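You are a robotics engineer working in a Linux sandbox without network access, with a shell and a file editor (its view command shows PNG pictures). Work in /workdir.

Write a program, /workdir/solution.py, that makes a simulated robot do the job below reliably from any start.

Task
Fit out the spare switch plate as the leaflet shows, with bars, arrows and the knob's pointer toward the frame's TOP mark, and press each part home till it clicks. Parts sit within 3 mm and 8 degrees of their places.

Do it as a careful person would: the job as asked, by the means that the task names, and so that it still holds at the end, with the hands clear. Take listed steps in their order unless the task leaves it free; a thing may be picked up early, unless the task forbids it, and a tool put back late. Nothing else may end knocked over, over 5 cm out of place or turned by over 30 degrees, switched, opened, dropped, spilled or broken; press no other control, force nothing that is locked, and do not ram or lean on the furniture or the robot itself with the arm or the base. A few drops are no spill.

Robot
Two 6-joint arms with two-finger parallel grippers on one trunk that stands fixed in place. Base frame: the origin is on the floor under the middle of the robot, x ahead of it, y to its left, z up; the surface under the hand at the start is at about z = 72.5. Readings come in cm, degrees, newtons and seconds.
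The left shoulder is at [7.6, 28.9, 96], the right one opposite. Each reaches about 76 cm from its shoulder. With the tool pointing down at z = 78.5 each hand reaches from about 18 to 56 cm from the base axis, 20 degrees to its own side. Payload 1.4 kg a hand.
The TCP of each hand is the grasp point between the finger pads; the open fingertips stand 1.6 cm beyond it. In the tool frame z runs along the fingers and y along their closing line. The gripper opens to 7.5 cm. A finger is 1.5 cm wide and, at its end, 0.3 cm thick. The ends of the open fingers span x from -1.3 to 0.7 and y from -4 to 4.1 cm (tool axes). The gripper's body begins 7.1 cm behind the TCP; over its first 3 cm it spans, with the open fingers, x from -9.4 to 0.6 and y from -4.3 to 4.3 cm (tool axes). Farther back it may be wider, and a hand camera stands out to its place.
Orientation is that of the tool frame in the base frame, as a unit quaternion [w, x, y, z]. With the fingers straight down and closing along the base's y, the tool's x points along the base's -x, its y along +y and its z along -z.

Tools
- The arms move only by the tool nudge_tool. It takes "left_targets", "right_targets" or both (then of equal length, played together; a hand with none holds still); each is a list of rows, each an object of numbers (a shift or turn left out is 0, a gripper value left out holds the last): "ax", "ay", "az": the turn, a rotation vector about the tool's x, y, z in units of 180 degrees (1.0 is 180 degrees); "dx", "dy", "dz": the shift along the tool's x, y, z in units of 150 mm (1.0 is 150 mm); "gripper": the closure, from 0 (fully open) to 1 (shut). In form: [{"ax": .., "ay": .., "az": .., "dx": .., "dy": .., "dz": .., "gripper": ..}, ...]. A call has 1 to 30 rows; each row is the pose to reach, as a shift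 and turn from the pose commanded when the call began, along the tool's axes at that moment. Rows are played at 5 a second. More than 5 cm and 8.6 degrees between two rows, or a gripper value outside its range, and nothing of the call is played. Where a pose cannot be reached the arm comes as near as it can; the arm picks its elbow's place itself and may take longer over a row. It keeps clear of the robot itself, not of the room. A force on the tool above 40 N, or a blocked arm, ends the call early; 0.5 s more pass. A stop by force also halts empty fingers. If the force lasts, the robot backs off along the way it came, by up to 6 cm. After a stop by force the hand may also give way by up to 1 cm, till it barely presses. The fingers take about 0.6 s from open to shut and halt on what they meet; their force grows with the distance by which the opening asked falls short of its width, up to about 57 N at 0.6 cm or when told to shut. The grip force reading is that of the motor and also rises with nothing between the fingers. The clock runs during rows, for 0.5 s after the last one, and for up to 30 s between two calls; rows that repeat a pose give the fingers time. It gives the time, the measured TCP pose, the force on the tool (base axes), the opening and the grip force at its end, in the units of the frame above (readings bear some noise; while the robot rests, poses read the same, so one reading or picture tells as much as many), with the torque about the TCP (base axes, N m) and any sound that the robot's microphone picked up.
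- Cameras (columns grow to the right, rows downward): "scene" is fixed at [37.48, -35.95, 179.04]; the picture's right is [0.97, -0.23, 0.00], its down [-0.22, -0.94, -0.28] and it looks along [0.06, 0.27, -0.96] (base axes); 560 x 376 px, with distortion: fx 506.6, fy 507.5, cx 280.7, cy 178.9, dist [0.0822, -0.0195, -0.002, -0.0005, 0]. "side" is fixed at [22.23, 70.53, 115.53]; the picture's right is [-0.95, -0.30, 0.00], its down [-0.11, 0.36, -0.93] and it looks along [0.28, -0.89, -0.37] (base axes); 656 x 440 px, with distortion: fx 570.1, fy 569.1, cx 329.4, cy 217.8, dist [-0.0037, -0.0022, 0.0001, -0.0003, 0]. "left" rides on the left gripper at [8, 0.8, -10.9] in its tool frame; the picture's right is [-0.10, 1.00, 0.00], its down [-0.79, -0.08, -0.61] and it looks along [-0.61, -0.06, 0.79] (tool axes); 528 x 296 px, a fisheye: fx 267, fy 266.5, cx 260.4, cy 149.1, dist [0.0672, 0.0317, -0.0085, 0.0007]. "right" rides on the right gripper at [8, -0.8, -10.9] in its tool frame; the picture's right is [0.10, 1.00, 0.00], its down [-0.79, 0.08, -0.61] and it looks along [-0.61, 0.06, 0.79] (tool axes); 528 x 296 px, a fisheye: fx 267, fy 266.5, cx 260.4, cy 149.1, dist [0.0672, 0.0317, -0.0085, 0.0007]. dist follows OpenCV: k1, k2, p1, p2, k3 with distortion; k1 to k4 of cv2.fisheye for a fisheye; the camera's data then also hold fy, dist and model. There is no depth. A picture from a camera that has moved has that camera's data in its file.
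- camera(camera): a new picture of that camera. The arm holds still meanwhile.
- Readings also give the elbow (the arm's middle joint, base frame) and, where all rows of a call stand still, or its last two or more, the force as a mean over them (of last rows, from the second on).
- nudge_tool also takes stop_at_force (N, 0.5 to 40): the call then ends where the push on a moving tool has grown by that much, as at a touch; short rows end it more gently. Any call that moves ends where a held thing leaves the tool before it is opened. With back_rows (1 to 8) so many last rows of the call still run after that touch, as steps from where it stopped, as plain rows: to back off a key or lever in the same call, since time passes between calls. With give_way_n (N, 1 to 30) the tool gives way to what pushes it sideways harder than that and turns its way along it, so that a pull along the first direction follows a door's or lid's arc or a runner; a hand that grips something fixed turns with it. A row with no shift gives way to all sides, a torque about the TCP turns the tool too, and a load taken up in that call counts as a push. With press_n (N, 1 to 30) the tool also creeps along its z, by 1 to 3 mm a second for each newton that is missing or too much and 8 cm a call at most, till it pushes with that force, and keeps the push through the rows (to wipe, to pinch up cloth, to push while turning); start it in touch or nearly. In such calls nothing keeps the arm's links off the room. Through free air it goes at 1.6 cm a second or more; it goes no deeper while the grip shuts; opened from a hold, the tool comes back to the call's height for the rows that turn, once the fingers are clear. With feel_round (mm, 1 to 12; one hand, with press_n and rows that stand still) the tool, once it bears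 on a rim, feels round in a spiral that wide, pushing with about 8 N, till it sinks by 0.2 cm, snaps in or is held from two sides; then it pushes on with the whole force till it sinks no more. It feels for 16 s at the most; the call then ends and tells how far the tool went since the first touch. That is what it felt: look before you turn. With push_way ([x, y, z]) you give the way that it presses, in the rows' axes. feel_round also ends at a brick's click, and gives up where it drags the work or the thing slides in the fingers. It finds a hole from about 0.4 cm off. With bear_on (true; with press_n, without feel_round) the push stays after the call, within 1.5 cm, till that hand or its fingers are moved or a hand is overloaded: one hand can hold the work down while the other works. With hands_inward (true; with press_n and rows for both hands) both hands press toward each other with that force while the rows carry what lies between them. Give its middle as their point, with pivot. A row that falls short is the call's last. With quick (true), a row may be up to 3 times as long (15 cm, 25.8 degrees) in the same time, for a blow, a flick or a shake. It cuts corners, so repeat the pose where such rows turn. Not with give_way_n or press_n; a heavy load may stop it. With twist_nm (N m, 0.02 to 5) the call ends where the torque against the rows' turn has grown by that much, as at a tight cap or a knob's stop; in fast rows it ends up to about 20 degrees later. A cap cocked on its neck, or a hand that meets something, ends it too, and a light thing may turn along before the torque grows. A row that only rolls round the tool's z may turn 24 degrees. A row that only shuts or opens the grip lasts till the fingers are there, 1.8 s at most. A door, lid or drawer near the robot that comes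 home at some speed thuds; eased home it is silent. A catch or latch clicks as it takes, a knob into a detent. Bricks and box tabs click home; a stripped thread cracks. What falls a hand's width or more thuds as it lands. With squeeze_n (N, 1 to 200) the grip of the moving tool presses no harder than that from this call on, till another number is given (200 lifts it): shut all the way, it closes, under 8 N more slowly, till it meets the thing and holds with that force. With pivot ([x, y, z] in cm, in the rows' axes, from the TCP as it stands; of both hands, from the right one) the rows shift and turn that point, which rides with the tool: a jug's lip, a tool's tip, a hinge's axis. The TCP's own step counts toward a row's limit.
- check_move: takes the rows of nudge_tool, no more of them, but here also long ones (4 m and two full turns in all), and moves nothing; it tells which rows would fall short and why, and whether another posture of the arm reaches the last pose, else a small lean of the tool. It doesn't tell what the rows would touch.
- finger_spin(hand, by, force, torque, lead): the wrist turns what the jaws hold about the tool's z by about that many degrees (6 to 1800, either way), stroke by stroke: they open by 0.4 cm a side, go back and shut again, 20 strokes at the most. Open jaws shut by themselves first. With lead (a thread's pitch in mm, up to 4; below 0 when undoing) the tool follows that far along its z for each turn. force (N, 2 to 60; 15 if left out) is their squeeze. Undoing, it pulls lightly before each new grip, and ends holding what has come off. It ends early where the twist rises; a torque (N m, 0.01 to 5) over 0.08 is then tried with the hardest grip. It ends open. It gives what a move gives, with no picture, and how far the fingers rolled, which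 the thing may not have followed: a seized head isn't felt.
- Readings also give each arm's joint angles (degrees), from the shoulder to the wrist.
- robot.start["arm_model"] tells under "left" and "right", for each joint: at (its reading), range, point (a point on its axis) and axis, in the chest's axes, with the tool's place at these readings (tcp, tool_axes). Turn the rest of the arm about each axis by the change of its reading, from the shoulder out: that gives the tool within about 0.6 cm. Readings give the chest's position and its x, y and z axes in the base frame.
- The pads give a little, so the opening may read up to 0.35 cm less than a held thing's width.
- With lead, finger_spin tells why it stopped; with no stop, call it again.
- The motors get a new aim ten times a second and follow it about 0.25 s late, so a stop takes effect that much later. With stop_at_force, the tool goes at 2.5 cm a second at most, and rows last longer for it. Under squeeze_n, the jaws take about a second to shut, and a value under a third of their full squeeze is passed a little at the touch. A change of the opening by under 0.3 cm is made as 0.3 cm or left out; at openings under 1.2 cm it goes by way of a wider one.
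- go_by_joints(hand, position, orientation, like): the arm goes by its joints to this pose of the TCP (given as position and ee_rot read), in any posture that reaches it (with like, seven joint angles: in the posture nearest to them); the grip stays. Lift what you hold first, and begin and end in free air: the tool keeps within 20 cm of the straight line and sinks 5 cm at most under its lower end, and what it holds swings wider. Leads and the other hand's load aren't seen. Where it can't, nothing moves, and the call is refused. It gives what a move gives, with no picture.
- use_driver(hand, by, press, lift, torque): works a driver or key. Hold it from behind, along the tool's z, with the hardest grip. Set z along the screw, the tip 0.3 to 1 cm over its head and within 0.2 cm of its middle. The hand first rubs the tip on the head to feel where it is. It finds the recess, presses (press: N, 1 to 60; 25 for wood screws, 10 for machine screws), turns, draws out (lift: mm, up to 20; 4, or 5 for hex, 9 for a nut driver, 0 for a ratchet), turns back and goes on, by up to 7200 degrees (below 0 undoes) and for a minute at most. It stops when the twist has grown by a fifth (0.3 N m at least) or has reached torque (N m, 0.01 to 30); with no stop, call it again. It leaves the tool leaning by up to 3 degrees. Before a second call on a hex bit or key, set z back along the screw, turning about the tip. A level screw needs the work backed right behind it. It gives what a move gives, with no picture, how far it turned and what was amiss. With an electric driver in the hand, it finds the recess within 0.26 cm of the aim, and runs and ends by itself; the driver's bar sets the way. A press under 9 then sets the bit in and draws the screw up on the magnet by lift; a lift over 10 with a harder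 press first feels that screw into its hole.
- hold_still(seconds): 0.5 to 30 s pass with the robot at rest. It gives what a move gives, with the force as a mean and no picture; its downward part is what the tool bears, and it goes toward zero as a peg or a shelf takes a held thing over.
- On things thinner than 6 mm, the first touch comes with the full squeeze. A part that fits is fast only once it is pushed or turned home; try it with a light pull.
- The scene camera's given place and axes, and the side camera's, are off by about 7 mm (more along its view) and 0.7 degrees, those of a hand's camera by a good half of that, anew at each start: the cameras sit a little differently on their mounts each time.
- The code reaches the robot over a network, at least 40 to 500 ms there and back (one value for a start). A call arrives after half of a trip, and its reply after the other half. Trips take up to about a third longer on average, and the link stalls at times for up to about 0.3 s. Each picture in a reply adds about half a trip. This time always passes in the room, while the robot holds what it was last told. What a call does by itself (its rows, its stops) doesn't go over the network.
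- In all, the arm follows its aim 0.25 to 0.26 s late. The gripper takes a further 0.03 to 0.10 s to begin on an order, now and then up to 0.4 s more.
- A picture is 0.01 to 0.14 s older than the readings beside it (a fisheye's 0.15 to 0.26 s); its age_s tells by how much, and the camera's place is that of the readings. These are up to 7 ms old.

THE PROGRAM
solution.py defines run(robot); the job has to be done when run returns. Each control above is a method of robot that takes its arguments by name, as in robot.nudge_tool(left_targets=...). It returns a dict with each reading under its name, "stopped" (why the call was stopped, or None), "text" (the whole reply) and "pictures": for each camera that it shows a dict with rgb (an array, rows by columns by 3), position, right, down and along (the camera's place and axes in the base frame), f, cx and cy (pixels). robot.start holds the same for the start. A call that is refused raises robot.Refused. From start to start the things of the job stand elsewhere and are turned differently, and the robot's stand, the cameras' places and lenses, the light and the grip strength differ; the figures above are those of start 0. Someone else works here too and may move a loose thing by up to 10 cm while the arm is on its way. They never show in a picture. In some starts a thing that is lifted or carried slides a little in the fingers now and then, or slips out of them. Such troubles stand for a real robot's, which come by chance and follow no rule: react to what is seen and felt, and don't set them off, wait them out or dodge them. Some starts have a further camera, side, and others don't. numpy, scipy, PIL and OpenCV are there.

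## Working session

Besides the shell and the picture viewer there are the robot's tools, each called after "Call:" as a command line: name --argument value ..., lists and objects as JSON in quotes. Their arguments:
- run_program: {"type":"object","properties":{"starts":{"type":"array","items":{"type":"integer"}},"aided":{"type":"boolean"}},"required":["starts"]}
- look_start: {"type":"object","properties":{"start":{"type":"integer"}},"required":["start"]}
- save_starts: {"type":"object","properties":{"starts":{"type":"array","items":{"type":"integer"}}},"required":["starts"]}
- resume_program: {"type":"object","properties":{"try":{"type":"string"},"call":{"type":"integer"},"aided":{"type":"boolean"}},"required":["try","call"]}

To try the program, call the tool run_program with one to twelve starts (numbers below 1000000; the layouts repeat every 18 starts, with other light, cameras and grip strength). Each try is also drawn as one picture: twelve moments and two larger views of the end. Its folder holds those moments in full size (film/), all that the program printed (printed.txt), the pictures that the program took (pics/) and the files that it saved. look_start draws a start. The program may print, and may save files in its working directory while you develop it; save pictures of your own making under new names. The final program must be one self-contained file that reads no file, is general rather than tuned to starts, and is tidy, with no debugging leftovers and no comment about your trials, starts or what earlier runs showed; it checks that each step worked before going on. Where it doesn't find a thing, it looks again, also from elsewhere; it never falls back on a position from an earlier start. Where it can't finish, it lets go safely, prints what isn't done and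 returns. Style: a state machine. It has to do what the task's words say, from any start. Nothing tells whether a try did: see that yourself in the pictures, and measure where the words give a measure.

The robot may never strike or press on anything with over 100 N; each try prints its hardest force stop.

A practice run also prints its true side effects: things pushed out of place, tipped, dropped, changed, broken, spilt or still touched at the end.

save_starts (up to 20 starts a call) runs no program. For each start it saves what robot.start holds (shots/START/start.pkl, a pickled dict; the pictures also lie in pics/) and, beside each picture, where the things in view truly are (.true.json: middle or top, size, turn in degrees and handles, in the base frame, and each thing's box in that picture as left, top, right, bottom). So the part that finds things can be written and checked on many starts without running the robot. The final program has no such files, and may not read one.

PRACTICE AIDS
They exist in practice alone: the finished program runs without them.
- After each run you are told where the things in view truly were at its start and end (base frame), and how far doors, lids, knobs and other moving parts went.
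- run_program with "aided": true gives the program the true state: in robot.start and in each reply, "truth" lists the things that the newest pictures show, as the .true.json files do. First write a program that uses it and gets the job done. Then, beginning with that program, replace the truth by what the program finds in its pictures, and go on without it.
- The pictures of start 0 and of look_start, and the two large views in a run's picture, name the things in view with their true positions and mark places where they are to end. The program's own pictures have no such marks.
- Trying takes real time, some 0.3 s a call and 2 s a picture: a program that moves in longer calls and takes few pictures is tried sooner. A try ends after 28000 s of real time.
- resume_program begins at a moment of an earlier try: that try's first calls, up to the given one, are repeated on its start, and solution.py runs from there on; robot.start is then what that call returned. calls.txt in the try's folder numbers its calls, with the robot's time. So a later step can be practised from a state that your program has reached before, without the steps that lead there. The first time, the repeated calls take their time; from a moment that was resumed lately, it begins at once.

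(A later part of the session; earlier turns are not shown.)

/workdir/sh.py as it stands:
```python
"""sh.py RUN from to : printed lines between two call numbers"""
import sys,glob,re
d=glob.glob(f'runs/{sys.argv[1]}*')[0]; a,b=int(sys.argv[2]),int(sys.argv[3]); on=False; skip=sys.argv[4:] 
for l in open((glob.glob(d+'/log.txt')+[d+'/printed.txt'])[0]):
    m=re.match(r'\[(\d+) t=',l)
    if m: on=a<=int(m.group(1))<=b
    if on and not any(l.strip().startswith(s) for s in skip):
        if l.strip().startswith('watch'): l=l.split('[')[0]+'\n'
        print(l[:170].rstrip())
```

Call:
run_program --starts '[27,28,29,30,31,32,33,34,35,61,38,44]'

```text
start 27: the program ran to its end; ended at 1616 s after 958 calls; force stops 0; side effects: none; picture: runs/035_start27/film.png
truly, at the start (base frame, cm): socket module middle [37.8, 9.5, 74.1], turned 118.0 degrees; fan regulator middle [54.6, 30.0, 74.5], turned -115.0 degrees; blank module middle [41.0, -21.8, 73.5], turned 110.0 degrees; blue switch module middle [38.3, -6.4, 73.5], turned 89.0 degrees; blue barred rocker middle [56.7, -33.0, 74.6], turned -109.0 degrees; yellow switch module middle [36.9, -31.9, 73.5], turned -164.0 degrees; yellow barred rocker middle [60.1, -23.1, 74.6], turned -109.0 degrees; red switch module middle [32.6, -14.2, 73.5], turned -110.0 degrees; red barred rocker middle [58.4, -28.0, 74.6], turned -109.0 degrees; regulator knob middle [48.0, 26.5, 73.2], turned 127.0 degrees; socket guard middle [55.2, -15.0, 73.6], turned -22.0 degrees; plate cover middle [59.3, 7.7, 75.7], turned -89.0 degrees; cream towel middle [61.4, -58.7, 74.3], its own corners [[50.8, -63.3, 73.0], [59.9, -66.4, 73.0], [73.3, -70.0, 72.9], [52.8, -59.1, 78.2]], 32% lying open; rocker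 board middle [58.4, -28.0, 73.5], turned -109.0 degrees; cover rest middle [59.3, 7.7, 73.9], turned -89.0 degrees
truly, at the end (base frame, cm): socket module middle [48.0, 14.5, 75.7], turned -90.0 degrees; fan regulator middle [48.0, 7.8, 76.2], turned -90.0 degrees; blank module middle [48.0, -0.1, 75.7], turned -90.0 degrees; blue switch module middle [48.0, 11.2, 75.9], turned -90.0 degrees; blue barred rocker middle [48.0, 11.2, 77.7], turned -90.0 degrees; yellow switch module middle [48.0, 4.4, 75.9], turned 90.0 degrees; yellow barred rocker middle [48.0, 4.4, 77.7], turned -89.0 degrees; red switch module middle [48.0, 2.1, 75.9], turned 90.0 degrees; red barred rocker middle [48.0, 2.1, 77.7], turned -92.0 degrees; regulator knob middle [48.0, 7.8, 78.1], turned -88.0 degrees; socket guard middle [48.0, 14.5, 77.7], turned -90.0 degrees; plate cover middle [48.0, 7.8, 76.9], turned -90.0 degrees
knob @838: sv lk sv(843) SWEEP(852) lk gr ca ga in pr * ck
None @955: FIN(955) <The switch plate is fitted out.>

start 28: the program ran to its end; ended at 1554 s after 946 calls; force stops 0; side effects: none; picture: runs/035_start28/film.png
truly, at the start (base frame, cm): socket module middle [27.8, -25.1, 74.1], turned 147.0 degrees; fan regulator middle [30.8, 16.2, 74.5], turned 23.0 degrees; blank module middle [48.6, -20.9, 73.5], turned -74.0 degrees; blue switch module middle [44.4, -32.2, 73.5], turned -35.0 degrees; blue barred rocker middle [54.3, -39.1, 74.6], turned -118.0 degrees; yellow switch module middle [62.3, -8.7, 73.5], turned -41.0 degrees; yellow barred rocker middle [59.2, -29.9, 74.6], turned -118.0 degrees; red switch module middle [51.4, -13.2, 73.5], turned 159.0 degrees; red barred rocker middle [56.8, -34.5, 74.6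], turned -118.0 degrees; regulator knob middle [34.2, 6.5, 73.2], turned 91.0 degrees; socket guard middle [38.0, -20.6, 73.6], turned 133.0 degrees; plate cover middle [59.1, 8.4, 75.7], turned -96.0 degrees; rocker board middle [56.8, -34.5, 73.5], turned -118.0 degrees; cover rest middle [59.1, 8.4, 73.9], turned -96.0 degrees
truly, at the end (base frame, cm): socket module middle [48.0, 9.5, 75.7], turned -90.0 degrees; fan regulator middle [48.0, 2.8, 76.2], turned -90.0 degrees; blank module middle [48.0, -5.1, 75.7], turned 90.0 degrees; blue switch module middle [48.0, 6.2, 75.9], turned -90.0 degrees; blue barred rocker middle [48.0, 6.2, 77.7], turned -89.0 degrees; yellow switch module middle [48.0, -0.6, 75.9], turned -90.0 degrees; yellow barred rocker middle [48.0, -0.6, 77.7], turned -90.0 degrees; red switch module middle [48.0, -2.8, 75.9], turned -91.0 degrees; red barred rocker middle [48.0, -2.8, 77.7], turned -91.0 degrees; regulator knob middle [48.0, 2.8, 78.1], turned -88.0 degrees; socket guard middle [48.0, 9.5, 77.7], turned -89.0 degrees; plate cover middle [48.0, 2.8, 76.9], turned -90.0 degrees
yellow switch @257: sv lk gr ca sd lk gr ca sd(309) lk(314) gr(317) ca(328) in pr * ck
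None @943: FIN(943) <The switch plate is fitted out.>

start 29: the program ran to its end; ended at 1808 s after 926 calls; force stops 0; side effects: none; picture: runs/035_start29/film.png
truly, at the start (base frame, cm): socket module middle [46.8, -18.1, 74.1], turned -155.0 degrees; fan regulator middle [51.6, 26.1, 74.5], turned 147.0 degrees; blank module middle [42.0, -30.1, 73.5], turned 66.0 degrees; blue switch module middle [67.2, -11.3, 73.5], turned -21.0 degrees; blue barred rocker middle [66.3, -32.9, 74.6], turned -100.0 degrees; yellow switch module middle [55.0, -24.2, 73.5], turned 44.0 degrees; yellow barred rocker middle [68.1, -22.7, 74.6], turned -100.0 degrees; red switch module middle [31.1, -23.4, 73.5], turned -74.0 degrees; red barred rocker middle [67.2, -27.8, 74.6], turned -100.0 degrees; regulator knob middle [33.1, 19.4, 73.2], turned -11.0 degrees; socket guard middle [36.8, -4.3, 73.6], turned 14.0 degrees; plate cover middle [61.6, 6.8, 75.7], turned -100.0 degrees; cream towel middle [61.4, -58.7, 74.3], its own corners [[50.8, -63.3, 73.0], [60.0, -66.4, 73.0], [73.3, -70.0, 72.9], [52.8, -59.1, 78.2]], 32% lying open
truly, at the end (base frame, cm): socket module middle [48.0, 14.5, 75.7], turned -90.0 degrees; fan regulator middle [48.0, 7.8, 76.2], turned -90.0 degrees; blank module middle [48.0, -0.1, 75.7], turned -90.0 degrees; blue switch module middle [48.0, 11.2, 75.9], turned -90.0 degrees; blue barred rocker middle [48.0, 11.2, 77.7], turned -89.0 degrees; yellow switch module middle [48.0, 4.4, 75.9], turned -90.0 degrees; yellow barred rocker middle [48.0, 4.4, 77.7], turned -90.0 degrees; red switch module middle [48.0, 2.2, 75.9], turned 90.0 degrees; red barred rocker middle [48.0, 2.2, 77.7], turned -90.0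 degrees; regulator knob middle [48.0, 7.8, 78.1], turned -88.0 degrees; socket guard middle [48.0, 14.6, 77.7], turned -88.0 degrees; plate cover middle [48.0, 7.8, 76.9], turned -90.0 degrees
blank @407: sv lk gr ca sd lk gr ca ca(453) ca(458) in pr * ck
red rocker @721: sv lk gr ca sd lk gr ca ga in * ck
None @923: FIN(923) <The switch plate is fitted out.>

start 30: the program ran to its end; ended at 1921 s after 1071 calls; force stops 0; side effects: none; picture: runs/035_start30/film.png
truly, at the start (base frame, cm): socket module middle [61.3, -37.0, 74.1], turned 53.0 degrees; fan regulator middle [34.5, 5.2, 74.5], turned 138.0 degrees; blank module middle [64.1, -12.7, 73.5], turned 119.0 degrees; blue switch module middle [30.5, -13.1, 73.5], turned -89.0 degrees; blue barred rocker middle [52.1, -35.8, 74.6], turned -84.0 degrees; yellow switch module middle [69.5, -31.5, 73.5], turned 42.0 degrees; yellow barred rocker middle [51.0, -25.5, 74.6], turned -84.0 degrees; red switch module middle [42.3, -14.8, 73.5], turned 53.0 degrees; red barred rocker middle [51.6, -30.6, 74.6], turned -84.0 degrees; regulator knob middle [45.6, 35.8, 73.2], turned 12.0 degrees; socket guard middle [60.9, -5.4, 73.6], turned 36.0 degrees; plate cover middle [63.0, 11.6, 75.7], turned -95.0 degrees; cover rest middle [63.0, 11.6, 73.9], turned -95.0 degrees; cream towel middle [61.4, -58.7, 74.3], its own corners [[50.8, -63.3, 73.0], [60.0, -66.4, 73.0], [73.3, -70.0, 72.9], [52.8, -59.1, 78.2]], 32% lying open; rocker board middle [51.6, -30.6, 73.5], turned -84.0 degrees
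truly, at the end (base frame, cm): socket module middle [48.0, 14.6, 75.7], turned -90.0 degrees; fan regulator middle [48.0, 7.8, 76.2], turned -90.0 degrees; blank module middle [48.0, -0.1, 75.7], turned -90.0 degrees; blue switch module middle [48.0, 11.2, 75.9], turned 90.0 degrees; blue barred rocker middle [48.0, 11.2, 77.7], turned -89.0 degrees; yellow switch module middle [48.0, 4.4, 75.9], turned -89.0 degrees; yellow barred rocker middle [48.0, 4.4, 77.7], turned -90.0 degrees; red switch module middle [48.0, 2.2, 75.9], turned -91.0 degrees; red barred rocker middle [48.0, 2.2, 77.7], turned -91.0 degrees; regulator knob middle [48.0, 7.8, 78.1], turned -88.0 degrees; socket guard middle [48.0, 14.6, 77.7], turned -90.0 degrees; plate cover middle [48.0, 7.8, 76.9], turned -90.0 degrees
blue switch @179: sv lk gr ca in ca in(221) pr * ck
yellow switch @248: sv lk gr ca sd lk gr sv(289) lk(294) gr(297) ca in pr * ck
blank @419: sv lk gr ca sd lk gr ca in ca(482) sd(489) lk(494) gr(497) ca(510) in(515) pr * ck
blue rocker @601: sv lk {605 {'right hand out of reach, approached as far as the arm can': } sv(607) SWEEP(616) lk gr ca sd lk(649) gr ca ga in pr * ck
guard @834: sv lk gr ca sd lk gr ca ga in ca(909) ga(915) in(925) ca(938) sd(943) lk(948) gr(951) ca(962) ga(968) in(978) pr * ck
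None @1068: FIN(1068) <The switch plate is fitted out.>

start 31: the program ran to its end; ended at 1606 s after 980 calls; force stops 0; side effects: none; picture: runs/035_start31/film.png
truly, at the start (base frame, cm): socket module middle [32.2, -9.2, 74.1], turned -7.0 degrees; fan regulator middle [54.8, 46.2, 74.5], turned 12.0 degrees; blank module middle [30.5, 4.2, 73.5], turned 74.0 degrees; blue switch module middle [55.0, 11.7, 73.5], turned -51.0 degrees; blue barred rocker middle [67.6, -13.6, 74.6], turned -78.0 degrees; yellow switch module middle [37.7, 19.6, 73.5], turned 30.0 degrees; yellow barred rocker middle [65.4, -3.4, 74.6], turned -78.0 degrees; red switch module middle [69.3, 6.2, 73.5], turned -164.0 degrees; red barred rocker middle [66.5, -8.5, 74.6], turned -78.0 degrees; regulator knob middle [29.9, 28.8, 73.2], turned 128.0 degrees; socket guard middle [44.2, 10.3, 73.6], turned 38.0 degrees; plate cover middle [60.0, 28.5, 75.7], turned -90.0 degrees; cover rest middle [60.0, 28.5, 73.9], turned -90.0 degrees
truly, at the end (base frame, cm): socket module middle [48.0, 34.5, 75.7], turned -90.0 degrees; fan regulator middle [48.0, 27.8, 76.2], turned -90.0 degrees; blank module middle [48.0, 19.9, 75.7], turned 90.0 degrees; blue switch module middle [48.0, 31.2, 75.9], turned -89.0 degrees; blue barred rocker middle [48.0, 31.2, 77.7], turned -89.0 degrees; yellow switch module middle [48.0, 24.4, 75.9], turned -89.0 degrees; yellow barred rocker middle [48.0, 24.4, 77.7], turned -90.0 degrees; red switch module middle [48.0, 22.2, 75.9], turned -90.0 degrees; red barred rocker middle [48.0, 22.2, 77.7], turned -91.0 degrees; regulator knob middle [48.0, 27.8, 78.1], turned -95.0 degrees; socket guard middle [48.0, 34.5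, 77.7], turned -88.0 degrees; plate cover middle [48.0, 27.8, 76.9], turned -90.0 degrees
cover @437: sv lk gr ca in pr ck pr(497) ck(512) pr(515) * ck(528)
blue rocker @531: sv lk gr ca sd lk gr ca sd(586) lk(591) gr(594) ca(608) sd(613) lk(618) gr(621) ca(634) ga in pr * ck
None @977: FIN(977) <The switch plate is fitted out.>

start 32: the program ran to its end; ended at 1757 s after 1024 calls; force stops 0; side effects: none; picture: runs/035_start32/film.png
truly, at the start (base frame, cm): socket module middle [52.5, -20.7, 74.1], turned 5.0 degrees; fan regulator middle [40.5, 21.1, 74.5], turned -167.0 degrees; blank module middle [34.7, -35.6, 73.5], turned -152.0 degrees; blue switch module middle [50.9, -29.2, 73.5], turned 119.0 degrees; blue barred rocker middle [64.0, -31.6, 74.6], turned -77.0 degrees; yellow switch module middle [60.9, -11.3, 73.5], turned 99.0 degrees; yellow barred rocker middle [61.7, -21.4, 74.6], turned -77.0 degrees; red switch module middle [34.6, -4.7, 73.5], turned 121.0 degrees; red barred rocker middle [62.9, -26.5, 74.6], turned -77.0 degrees; regulator knob middle [37.3, 29.9, 73.2], turned -40.0 degrees; socket guard middle [50.3, -8.1, 73.6], turned 65.0 degrees; plate cover middle [60.5, 9.9, 75.7], turned -107.0 degrees; cream towel middle [61.4, -58.7, 74.3], its own corners [[50.8, -63.3, 73.0], [60.0, -66.4, 73.0], [73.3, -70.0, 72.9], [52.8, -59.1, 78.2]], 32% lying open; cover rest middle [60.5, 9.9, 73.9], turned -107.0 degrees
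truly, at the end (base frame, cm): socket module middle [48.0, 14.5, 75.7], turned -90.0 degrees; fan regulator middle [48.0, 7.8, 76.2], turned -90.0 degrees; blank module middle [48.0, -0.1, 75.7], turned -90.0 degrees; blue switch module middle [48.0, 11.2, 75.9], turned 90.0 degrees; blue barred rocker middle [48.0, 11.2, 77.7], turned -89.0 degrees; yellow switch module middle [48.0, 4.4, 75.9], turned -89.0 degrees; yellow barred rocker middle [48.0, 4.4, 77.7], turned -89.0 degrees; red switch module middle [48.0, 2.2, 75.9], turned -90.0 degrees; red barred rocker middle [48.0, 2.2, 77.7], turned -90.0 degrees; regulator knob middle [48.0, 7.8, 78.1], turned -90.0 degrees; socket guard middle [48.0, 14.6, 77.7], turned -88.0 degrees; plate cover middle [48.0, 7.8, 76.9], turned -90.0 degrees
regulator @127: sv lk sv(132) lk gr ca in pr * ck
yellow switch @263: sv lk gr ca sd lk gr ca sd(314) lk(319) gr(322) ca(333) in pr * ck
guard @844: sv lk gr ca sd lk gr ca ga in ca(915) ga(920) in(930) pr * ck
None @1021: FIN(1021) <The switch plate is fitted out.>

start 33: the program ran to its end; ended at 843 s after 505 calls; force stops 0; side effects: plate cover is still touched; picture: runs/035_start33/film.png
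truly, at the start (base frame, cm): socket module middle [33.0, -16.9, 74.1], turned -19.0 degrees; fan regulator middle [41.0, 13.4, 74.5], turned 37.0 degrees; blank module middle [29.6, -32.4, 73.5], turned 152.0 degrees; blue switch module middle [30.1, -9.1, 73.5], turned 39.0 degrees; blue barred rocker middle [58.5, -38.7, 74.6], turned -110.0 degrees; yellow switch module middle [42.7, -19.9, 73.5], turned -83.0 degrees; yellow barred rocker middle [62.0, -29.0, 74.6], turned -110.0 degrees; red switch module middle [45.3, -31.0, 73.5], turned -52.0 degrees; red barred rocker middle [60.2, -33.8, 74.6], turned -110.0 degrees; regulator knob middle [55.5, 16.9, 73.2], turned -94.0 degrees; socket guard middle [67.2, -20.8, 73.6], turned -36.0 degrees; plate cover middle [62.1, -2.1, 75.7], turned -85.0 degrees; rocker board middle [60.2, -33.8, 73.5], turned -110.0 degrees; cover rest middle [62.1, -2.1, 73.9], turned -85.0 degrees
truly, at the end (base frame, cm): socket module middle [48.0, 4.5, 75.7], turned -90.0 degrees; fan regulator middle [48.0, -2.2, 76.2], turned -90.0 degrees; blank module middle [48.0, -10.1, 75.7], turned -90.0 degrees; blue switch module middle [48.0, 1.2, 75.9], turned 90.0 degrees; blue barred rocker middle [58.5, -38.7, 74.6], turned -110.0 degrees; yellow switch module middle [48.0, -5.6, 75.9], turned -90.0 degrees; yellow barred rocker middle [62.0, -29.0, 74.6], turned -110.0 degrees; red switch module middle [48.0, -7.8, 75.9], turned -90.0 degrees; red barred rocker middle [60.2, -33.8, 74.6], turned -110.0 degrees; regulator knob middle [55.5, 16.9, 73.2], turned -94.0 degrees; socket guard middle [67.2, -20.8, 73.6], turned -36.0 degrees; plate cover middle [47.7, -0.3, 83.7], turned -91.0 degrees; cover rest middle [62.1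, -2.1, 73.9], turned -85.0 degrees; rocker board middle [60.2, -33.8, 73.5], turned -110.0 degrees; switch plate leaflet middle [86.8, -16.0, 85.8], turned -106.0 degrees
blue switch @155: sv lk gr {163 {'left hand out of reach, approached as far as the arm can': "} {168 {'left hand out of reach, approached as far as the arm can': "} ca sd lk gr ca in pr * ck
cover @437: sv lk gr ca in ca <cover: it can be put down nowhere> RECOVER(482) ca(484) <cover: it can be put down nowhere> RECOVER(486) ca(487) <cover: it can be put down nowhere> RECOVER(489) ca(490) <cover: it can be put down nowhere> RECOVER(492) ca(493) <cover: it can be put down nowhere> RECOVER(495) ca(496) <cover: it can be put down nowhere> RECOVER(498) ca(499) <cover: it can be put down nowhere> RECOVER(501) ca(502) <cover: it can be put down nowhere> RECOVER(504) ca(505) <STOPPED>

start 34: the program ran to its end; ended at 1606 s after 999 calls; force stops 0; side effects: none; picture: runs/035_start34/film.png
truly, at the start (base frame, cm): socket module middle [52.3, -33.9, 74.1], turned 98.0 degrees; fan regulator middle [37.8, 0.0, 74.5], turned -28.0 degrees; blank module middle [44.0, -21.9, 73.5], turned -75.0 degrees; blue switch module middle [36.3, -13.9, 73.5], turned 32.0 degrees; blue barred rocker middle [62.8, -36.4, 74.6], turned -90.0 degrees; yellow switch module middle [59.5, -18.9, 73.5], turned -160.0 degrees; yellow barred rocker middle [62.8, -26.0, 74.6], turned -90.0 degrees; red switch module middle [73.5, -32.9, 73.5], turned 1.0 degrees; red barred rocker middle [62.8, -31.2, 74.6], turned -90.0 degrees; regulator knob middle [43.0, 20.3, 73.2], turned 150.0 degrees; socket guard middle [52.0, -16.3, 73.6], turned -54.0 degrees; plate cover middle [61.3, 4.8, 75.7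], turned -92.0 degrees; cover rest middle [61.3, 4.8, 73.9], turned -92.0 degrees; rocker board middle [62.8, -31.2, 73.5], turned -90.0 degrees
truly, at the end (base frame, cm): socket module middle [48.0, 9.5, 75.7], turned -90.0 degrees; fan regulator middle [48.0, 2.8, 76.2], turned -90.0 degrees; blank module middle [48.0, -5.1, 75.7], turned 90.0 degrees; blue switch module middle [48.0, 6.2, 75.9], turned 90.0 degrees; blue barred rocker middle [48.0, 6.2, 77.7], turned -89.0 degrees; yellow switch module middle [48.0, -0.6, 75.9], turned 90.0 degrees; yellow barred rocker middle [48.0, -0.6, 77.7], turned -90.0 degrees; red switch module middle [48.0, -2.8, 75.9], turned 90.0 degrees; red barred rocker middle [48.0, -2.8, 77.7], turned -91.0 degrees; regulator knob middle [48.0, 2.8, 78.1], turned -92.0 degrees; socket guard middle [48.0, 9.5, 77.7], turned -88.0 degrees; plate cover middle [48.0, 2.8, 76.9], turned -90.0 degrees
yellow switch @258: sv lk gr ca sd lk gr ca sd(306) lk(311) gr(314) ca(326) in pr * ck
blank @443: sv lk gr ca in ca sd lk gr ca(501) in(506) pr * ck
knob @904: sv lk gr ca ga in ca ga(958) in(968) pr * ck
None @996: FIN(996) <The switch plate is fitted out.>

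start 35: the program ran to its end; ended at 1570 s after 952 calls; force stops 0; side effects: none; picture: runs/035_start35/film.png
truly, at the start (base frame, cm): socket module middle [51.2, -15.3, 74.1], turned 165.0 degrees; fan regulator middle [34.5, 13.5, 74.5], turned 164.0 degrees; blank module middle [29.1, -19.0, 73.5], turned 8.0 degrees; blue switch module middle [43.5, -15.7, 73.5], turned -79.0 degrees; blue barred rocker middle [52.5, -36.6, 74.6], turned -58.0 degrees; yellow switch module middle [38.6, 2.7, 73.5], turned -48.0 degrees; yellow barred rocker middle [47.1, -27.7, 74.6], turned -58.0 degrees; red switch module middle [58.7, -9.6, 73.5], turned 33.0 degrees; red barred rocker middle [49.8, -32.2, 74.6], turned -58.0 degrees; regulator knob middle [38.7, 33.3, 73.2], turned -122.0 degrees; socket guard middle [26.9, -1.8, 73.6], turned -25.0 degrees; plate cover middle [60.9, 15.7, 75.7], turned -79.0 degrees; rocker board middle [49.8, -32.2, 73.5], turned -58.0 degrees; cover rest middle [60.9, 15.7, 73.9], turned -79.0 degrees
truly, at the end (base frame, cm): socket module middle [48.0, 14.5, 75.7], turned -90.0 degrees; fan regulator middle [48.0, 7.8, 76.2], turned -90.0 degrees; blank module middle [48.0, -0.1, 75.7], turned 90.0 degrees; blue switch module middle [48.0, 11.2, 75.9], turned 90.0 degrees; blue barred rocker middle [48.0, 11.2, 77.7], turned -89.0 degrees; yellow switch module middle [48.0, 4.4, 75.9], turned -89.0 degrees; yellow barred rocker middle [48.0, 4.4, 77.7], turned -89.0 degrees; red switch module middle [48.0, 2.2, 75.9], turned 90.0 degrees; red barred rocker middle [48.0, 2.2, 77.7], turned -89.0 degrees; regulator knob middle [48.0, 7.8, 78.1], turned -94.0 degrees; socket guard middle [48.0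, 14.6, 77.7], turned -90.0 degrees; plate cover middle [48.0, 7.8, 76.9], turned -90.0 degrees; rocker board middle [49.7, -32.1, 73.5], turned -58.0 degrees
red switch @329: sv lk gr ca ca sd lk gr ca(377) in pr * ck
blank @410: sv lk gr ca sd lk gr ca sd(456) lk(461) gr(464) ca(475) in pr * ck
None @949: FIN(949) <The switch plate is fitted out.>

start 61: the program ran to its end; ended at 1955 s after 1019 calls; force stops 0; side effects: none; picture: runs/035_start61/film.png
truly, at the start (base frame, cm): socket module middle [38.7, 15.4, 74.1], turned -156.0 degrees; fan regulator middle [31.1, 19.3, 74.5], turned 146.0 degrees; blank module middle [63.2, -19.4, 73.5], turned 82.0 degrees; blue switch module middle [44.8, -10.7, 73.5], turned -50.0 degrees; blue barred rocker middle [55.6, -29.7, 74.6], turned -88.0 degrees; yellow switch module middle [39.0, -1.1, 73.5], turned 16.0 degrees; yellow barred rocker middle [55.3, -19.3, 74.6], turned -88.0 degrees; red switch module middle [36.8, -12.3, 73.5], turned -12.0 degrees; red barred rocker middle [55.4, -24.5, 74.6], turned -88.0 degrees; regulator knob middle [70.7, 3.7, 73.2], turned -46.0 degrees; socket guard middle [38.4, 7.0, 73.6], turned -127.0 degrees; plate cover middle [59.1, 19.5, 75.7], turned -84.0 degrees; rocker board middle [55.4, -24.5, 73.5], turned -88.0 degrees; cover rest middle [59.1, 19.5, 73.9], turned -84.0 degrees
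truly, at the end (base frame, cm): socket module middle [48.0, 19.5, 75.7], turned -90.0 degrees; fan regulator middle [48.0, 12.8, 76.2], turned -91.0 degrees; blank module middle [48.0, 4.9, 75.7], turned -90.0 degrees; blue switch module middle [48.0, 16.2, 75.9], turned 90.0 degrees; blue barred rocker middle [48.0, 16.2, 77.7], turned -90.0 degrees; yellow switch module middle [48.0, 9.4, 75.9], turned 91.0 degrees; yellow barred rocker middle [48.0, 9.4, 77.7], turned -90.0 degrees; red switch module middle [48.0, 7.2, 75.9], turned 89.0 degrees; red barred rocker middle [48.0, 7.2, 77.7], turned -91.0 degrees; regulator knob middle [48.0, 12.8, 78.1], turned -85.0 degrees; socket guard middle [48.0, 19.5, 77.7], turned -88.0 degrees; plate cover middle [48.0, 12.8, 76.9], turned -90.0 degrees
blue switch @146: sv lk gr ca in pr * ck pr(200) ck(215)
blank @373: sv lk gr ca sd lk gr ca sd(422) lk(427) gr(430) ca(442) in pr * ck
guard @815: sv lk gr ca ga in ca ga(869) in(879) pr * ck
knob @910: sv lk gr FETCH(915) lk gr ca sd lk(955) gr(958) ca ga in pr * ck
None @1016: FIN(1016) <The switch plate is fitted out.>

start 38: the program ran to its end; ended at 1266 s after 589 calls; force stops 0; side effects: none; picture: runs/035_start38/film.png
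truly, at the start (base frame, cm): socket module middle [50.1, -19.2, 74.1], turned 60.0 degrees; fan regulator middle [41.4, 19.8, 74.5], turned 29.0 degrees; blank module middle [73.0, 8.1, 73.5], turned -178.0 degrees; blue switch module middle [43.3, 4.3, 73.5], turned -85.0 degrees; blue barred rocker middle [70.2, -13.6, 74.6], turned -65.0 degrees; yellow switch module middle [74.5, 20.1, 73.5], turned 49.0 degrees; yellow barred rocker middle [65.9, -4.1, 74.6], turned -65.0 degrees; red switch module middle [58.9, 3.6, 73.5], turned -57.0 degrees; red barred rocker middle [68.1, -8.8, 74.6], turned -65.0 degrees; regulator knob middle [33.9, 20.8, 73.2], turned -62.0 degrees; socket guard middle [45.9, 10.9, 73.6], turned -60.0 degrees; plate cover middle [64.3, 24.4, 75.7], turned -86.0 degrees; cover rest middle [64.3, 24.4, 73.9], turned -86.0 degrees; rocker board middle [68.1, -8.8, 73.5], turned -65.0 degrees
truly, at the end (base frame, cm): socket module middle [53.0, 29.6, 75.7], turned -91.0 degrees; fan regulator middle [53.0, 22.8, 76.2], turned -90.0 degrees; blank module middle [73.4, 8.3, 73.5], turned -180.0 degrees; blue switch module middle [53.0, 26.2, 75.9], turned -90.0 degrees; blue barred rocker middle [70.2, -13.6, 74.6], turned -65.0 degrees; yellow switch module middle [53.0, 19.4, 75.9], turned -90.0 degrees; yellow barred rocker middle [65.9, -4.1, 74.6], turned -65.0 degrees; red switch module middle [53.0, 17.2, 75.9], turned 90.0 degrees; red barred rocker middle [68.1, -8.8, 74.6], turned -65.0 degrees; regulator knob middle [33.9, 20.8, 73.2], turned -62.0 degrees; socket guard middle [45.9, 10.9, 73.6], turned -60.0 degrees; plate cover middle [64.3, 24.4, 75.7], turned -86.0 degrees; cover rest middle [64.3, 24.4, 73.9], turned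 -86.0 degrees; rocker board middle [68.1, -8.8, 73.5], turned -65.0 degrees; switch plate leaflet middle [92.6, 21.0, 85.8], turned -98.0 degrees
blue switch @182: sv lk gr ca ca in pr * ck
yellow switch @237: sv lk gr FETCH(242) lk gr ca sd lk(288) gr(291) ca sd(309) lk(314) gr(318) ca(329) in pr * ck
blank @444: sv lk gr FETCH(450) lk sv(467) lk(472) gr FETCH(475) <blank: no hand can reach it> RECOVER(475) sv(476) lk(478) gr(481) FETCH(481) <blank: no hand can reach it> RECOVER(481) sv(482) lk(488) gr(491) FETCH(491) <blank: no hand can reach it> RECOVER(491) sv(492) lk(494) gr(497) FETCH(497) <blank: no hand can reach it> RECOVER(497) sv(498) lk(500) gr(504) FETCH(504) lk(519) SWEEP(522) lk(554) SWEEP(557) lk(589) <STOPPED>

start 44: the program ran to its end; ended at 1622 s after 988 calls; force stops 0; side effects: none; picture: runs/035_start44/film.png
truly, at the start (base frame, cm): socket module middle [32.0, 6.3, 74.1], turned -116.0 degrees; fan regulator middle [45.5, 33.7, 74.5], turned 99.0 degrees; blank module middle [41.8, -22.5, 73.5], turned 87.0 degrees; blue switch module middle [58.0, 6.9, 73.5], turned 173.0 degrees; blue barred rocker middle [60.5, -15.0, 74.6], turned -85.0 degrees; yellow switch module middle [61.9, -24.6, 73.5], turned 30.0 degrees; yellow barred rocker middle [59.7, -4.7, 74.6], turned -85.0 degrees; red switch module middle [49.5, -7.1, 73.5], turned 116.0 degrees; red barred rocker middle [60.1, -9.8, 74.6], turned -85.0 degrees; regulator knob middle [27.6, 17.5, 73.2], turned -19.0 degrees; socket guard middle [43.7, 0.1, 73.6], turned -42.0 degrees; plate cover middle [61.5, 27.0, 75.7], turned -92.0 degrees; cover rest middle [61.5, 27.0, 73.9], turned -92.0 degrees; cream towel middle [61.4, -48.7, 74.3],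 its own corners [[50.8, -53.3, 73.0], [60.0, -56.4, 73.0], [73.3, -60.0, 72.9], [52.8, -49.1, 78.2]], 32% lying open
truly, at the end (base frame, cm): socket module middle [48.0, 24.5, 75.7], turned -89.0 degrees; fan regulator middle [48.0, 17.8, 76.2], turned -90.0 degrees; blank module middle [48.0, 9.9, 75.7], turned -90.0 degrees; blue switch module middle [48.0, 21.2, 75.9], turned 91.0 degrees; blue barred rocker middle [48.0, 21.2, 77.7], turned -90.0 degrees; yellow switch module middle [48.0, 14.4, 75.9], turned 91.0 degrees; yellow barred rocker middle [48.0, 14.4, 77.7], turned -89.0 degrees; red switch module middle [48.0, 12.2, 75.9], turned -90.0 degrees; red barred rocker middle [48.0, 12.2, 77.7], turned -90.0 degrees; regulator knob middle [48.0, 17.8, 78.1], turned -89.0 degrees; socket guard middle [48.0, 24.6, 77.7], turned -88.0 degrees; plate cover middle [48.0, 17.8, 76.9], turned -90.0 degrees
blue switch @151: sv lk gr ca sd lk gr ca sd(198) lk(203) gr(206) ca(218) in pr * ck
yellow rocker @625: sv lk sv(631) SWEEP(640) lk gr ca sd lk(694) gr ca ga in pr * ck
knob @907: sv lk gr sv(917) lk gr ca ga in pr * ck
None @985: FIN(985) <The switch plate is fitted out.>
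```

```bash
cd /workdir && python3 sh.py 035_start33 437 486 && echo ------- && python3 sh.py 035_start38 444 530
```

```text
[437 t=739 cpu=51] blank choose
[437 t=739 cpu=51] cover survey
    recheck knob:0.65/0.0 yellow rocker:0.75/0.0 red rocker:0.75/0.01 blue rocker:0.77/0.0
[439 t=742 cpu=51] cover look
    observe cover [('cover', 0.73, 0.88), ('cover', 0.73, 0.88)]
    around [('rest', 0.77, 230), ('frame', 0.43, 324)]
    camera [-0.01 -0.02 -0.03 -0.07 -0.    0.02]
[444 t=748 cpu=51] cover grasp
    pick right 2.2032572088794358 [ 28.87  71.48  41.56  45.63   9.09 -63.91] [ 0.16  3.28 -0.09] [ 0.26 -0.27 -0.93]
    settle [0.03 0.22 0.3 ]
    observe cover [('cover', 0.76, 0.86)]
    around [('rest', 0.65, 51), ('frame', 0.35, 460)]
    camera [-0.01 -0.01 -0.09 -0.09  0.05  0.01]
    settle [-0.08 -0.21 -0.59]
    settle [-0.02 -0.04  0.17]
    settle [-0.1   0.09  0.12]
    gripped [-0.13  0.06 -0.12] 2.06
[462 t=783 cpu=52] cover carry
    held [0.82, 0.81] [-0.01 -0.01 -0.23 -1.19  0.65  0.64] 2.06
    held [0.72, 0.7] [ 0.1   0.   -0.08 -0.22  0.04  0.07] 2.06
[467 t=789 cpu=53] cover insert
    bearing [0.74, 0.8] 487
    watch True 0.93 215
    settle [0.33 0.17 0.08]
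    settle [0.11 0.13 0.25]
    bearing [0.75, 0.76, 0.76, 0.76] 345
    watch True 0.82 213
    hover [-0.09  0.04 -0.32 -0.07  0.19  0.22]
    on [-0.08 -0.79  1.24  8.96 -2.15  0.31] [-2.4, -1.6, 3.1]
    bearing [0.69, 0.73, 0.74, 0.72] 400
    watch True 0.42 180
    seen [ 1.35  0.15  0.93  5.88 -2.01  0.34] [0.3, 0.0, 3.4]
[480 t=814 cpu=56] cover carry
    held [0.7, 0.7] [ 0.03  0.   -0.08  0.88  5.09  0.02] 2.06
cover: it can be put down nowhere
[482 t=816 cpu=57] cover recover
[484 t=819 cpu=57] cover carry
    held [0.7, 0.7] [ 0.02  0.   -0.03 -0.11  0.12  0.09] 2.06
cover: it can be put down nowhere
[486 t=820 cpu=57] cover recover
-------
[444 t=913 cpu=54] red switch choose
[444 t=913 cpu=54] blank survey
    recheck blue rocker:0.57/0.03 board:0.7/0.04 yellow rocker:0.85/0.2 red rocker:0.85/0.0
[446 t=917 cpu=54] blank look
    observe blank [('blank', 0.51, 0.9), ('blank', 0.37, 0.53), ('knob', 0.38, 0.58)]
    around [('cover', 0.64, 520)]
    camera [ 0.03 -0.    0.1   0.05 -0.15  0.  ]
[450 t=925 cpu=55] blank grasp
[450 t=925 cpu=56] blank fetch
    drag left [-24.06  84.65  35.79   9.96   9.75  82.77] [-23.64  -4.17   0.  ]
    settle [-0.04 -0.05  0.1 ]
    observe blank [('blank', 0.79, 0.98)]
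    around [('cover', 0.87, 62)]
    camera [-0.02  0.02 -0.12 -0.06  0.19  0.  ]
    settle [ 0.18 -0.02  0.33]
    settle [-0.06 -0.03 -0.14]
    dragged [-24.33  -3.82  -1.59] [1.7, -0.9, -2.0]
[464 t=968 cpu=57] blank look
    observe blank [('blank', -0.38, 0.04), ('blank', -0.38, 0.01), ('knob', -0.4, 0.0)]
[467 t=974 cpu=58] blank survey
    recheck blue rocker:0.57/0.03 blue rocker:0.57/0.02 board:0.72/0.03 red rocker:0.82/0.01
    blank 0.9533653736114504
[472 t=986 cpu=59] blank look
    observe blank [('blank', 0.52, 0.95), ('blank', 0.32, 0.4), ('knob', 0.36, 0.54)]
    around [('cover', 0.46, 507)]
    camera [ 0.22 -0.16  0.36 -0.35 -0.89  0.12]
[475 t=995 cpu=60] blank grasp
[475 t=995 cpu=61] blank fetch
blank: no hand can reach it
[475 t=995 cpu=62] blank recover
[476 t=1001 cpu=62] blank survey
    recheck cover:0.93/0.2 rest:0.95/0.1
[478 t=1003 cpu=62] blank look
    observe blank [('blank', 0.48, 0.9), ('blank', 0.31, 0.38), ('knob', 0.37, 0.58)]
    around [('cover', 0.42, 542)]
    camera [ 0.06 -0.01  0.07  0.05 -0.26  0.06]
[481 t=1007 cpu=63] blank grasp
[481 t=1007 cpu=64] blank fetch
blank: no hand can reach it
[481 t=1007 cpu=65] blank recover
[482 t=1013 cpu=65] blank survey
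    recheck blank:-0.16/0.77 blue rocker:0.57/0.03 board:0.69/0.04 knob:0.8/0.17
    blank 0.9525291681289673
[488 t=1025 cpu=66] blank look
    observe blank [('blank', 0.53, 0.95), ('blank', 0.2, 0.61), ('knob', 0.21, 0.36)]
    around [('cover', 0.48, 496)]
    camera [-0.02 -0.05  0.01 -0.04 -0.12  0.03]
[491 t=1035 cpu=66] blank grasp
[491 t=1035 cpu=67] blank fetch
blank: no hand can reach it
[491 t=1035 cpu=69] blank recover
[492 t=1041 cpu=69] blank survey
    recheck rest:0.92/0.09
[494 t=1043 cpu=69] blank look
    observe blank [('blank', 0.5, 0.94), ('blank', 0.34, 0.41), ('knob', 0.36, 0.56)]
    around [('cover', 0.4, 539)]
    camera [ 0.09 -0.04  0.11 -0.05 -0.37  0.08]
[497 t=1047 cpu=69] blank grasp
[497 t=1047 cpu=71] blank fetch
blank: no hand can reach it
[497 t=1047 cpu=72] blank recover
[498 t=1053 cpu=72] blank survey
    recheck cover:0.94/0.2 rest:0.97/0.09
[500 t=1055 cpu=72] blank look
    observe blank [('blank', 0.56, 0.96), ('blank', 0.36, 0.45), ('knob', 0.29, 0.45)]
    around [('cover', 0.29, 551)]
    camera [-0.12  0.09 -0.22  0.19  0.57 -0.1 ]
[504 t=1061 cpu=72] blank grasp
[504 t=1061 cpu=73] blank fetch
    drag left [-18.72  84.35  32.61  18.3   -8.96 100.01] [-22.55  -8.21   0.  ]
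    settle [-0.02  0.08 -0.09]
    observe blank [('blank', 0.85, 1.0)]
    around [('cover', 0.8, 104)]
    camera [-0.01  0.04 -0.11 -0.08  0.08  0.06]
    settle [-0.14 -0.09 -0.26]
    settle [ 0.1  -0.01  0.11]
    dragged [-23.63  -7.29  -1.87] [2.9, -1.3, -1.6]
[519 t=1107 cpu=74] blank look
    observe blank [('blank', -0.35, 0.07), ('blank', -0.32, 0.05), ('knob', -0.33, 0.0)]
[522 t=1112 cpu=75] blank sweep
    blank 0.7579337010689188
```

```bash
cd /workdir && cat mo.py && ls runs/035_start33/*.jpg | tail -15 && ls runs/035_start38/o04[4-9]*.jpg && ls runs/035_start38/pics | awk -F_ '$1>440 && $1<480' | grep png; grep -n "drag\|dragged" runs/035_start38/log.txt runs/035_start61/log.txt
```

```text
import sys,glob,cv2,numpy as np
d=glob.glob(f'runs/{sys.argv[1]}*')[0]; ims=[]
for a in sys.argv[2:]:
    if a[0]=='p':
        f=sorted(glob.glob(f'{d}/pics/*{a[1:]}_*.png'))[0]; im=cv2.imread(f); im=(np.clip(im/255*1.4,0,1)**.75*255).astype(np.uint8); im=cv2.resize(im,None,fx=2,fy=2,interpolation=cv2.INTER_CUBIC)[:470,150:900]
    else: im=cv2.imread(f'{d}/o{int(a):04d}.jpg')
    if im is None: print('no',a); continue
    im=cv2.resize(im,(600,376),interpolation=cv2.INTER_AREA); cv2.putText(im,a,(5,22),0,.7,(0,255,255),2); ims.append(im)
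while len(ims)%2 and len(ims)>1: ims.append(ims[0]*0)
cv2.imwrite('v/mo.jpg',np.vstack([np.hstack(ims[i:i+2]) for i in range(0,len(ims),2)]))
runs/035_start33/o0449.jpg
runs/035_start33/o0457.jpg
runs/035_start33/o0464.jpg
runs/035_start33/o0467.jpg
runs/035_start33/o0469.jpg
runs/035_start33/o0475.jpg
runs/035_start33/o0479.jpg
runs/035_start33/o0482.jpg
runs/035_start33/o0486.jpg
runs/035_start33/o0489.jpg
runs/035_start33/o0492.jpg
runs/035_start33/o0495.jpg
runs/035_start33/o0498.jpg
runs/035_start33/o0501.jpg
runs/035_start33/o0504.jpg
runs/035_start38/o0444.jpg
runs/035_start38/o0450.jpg
runs/035_start38/o0455.jpg
runs/035_start38/o0475.jpg
runs/035_start38/o0481.jpg
runs/035_start38/o0491.jpg
runs/035_start38/o0497.jpg
448_left.png
454_left.png
463_left.png
466_left.png
468_left.png
472_left.png
476_left.png
runs/035_start38/log.txt:183:    drag left [ -5.34  78.82  39.94  20.81   2.58 -92.1 ] [-4.17 23.64  0.  ]
runs/035_start38/log.txt:191:    dragged [-4.29 23.13 -0.18] [3.6, 0.3, -0.3]
runs/035_start38/log.txt:338:    drag left [-24.06  84.65  35.79   9.96   9.75  82.77] [-23.64  -4.17   0.  ]
runs/035_start38/log.txt:345:    dragged [-24.33  -3.82  -1.59] [1.7, -0.9, -2.0]
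runs/035_start38/log.txt:398:    drag left [-18.72  84.35  32.61  18.3   -8.96 100.01] [-22.55  -8.21   0.  ]
runs/035_start38/log.txt:405:    dragged [-23.63  -7.29  -1.87] [2.9, -1.3, -1.6]
runs/035_start61/log.txt:704:    drag right [  26.86   89.95   38.64  -13.53   20.63 -105.98] [-10.28 -12.26   0.  ]
runs/035_start61/log.txt:710:    dragged [-10.42 -11.83  -0.06] [4.6, 1.8, -2.0]
```

```bash
cd /workdir && python3 mo.py 035_start33 467 475 479 482 && cp v/mo.jpg v/mo1.jpg && python3 mo.py 035_start38 450 455 p463 p466
```

```text
(no output)
```

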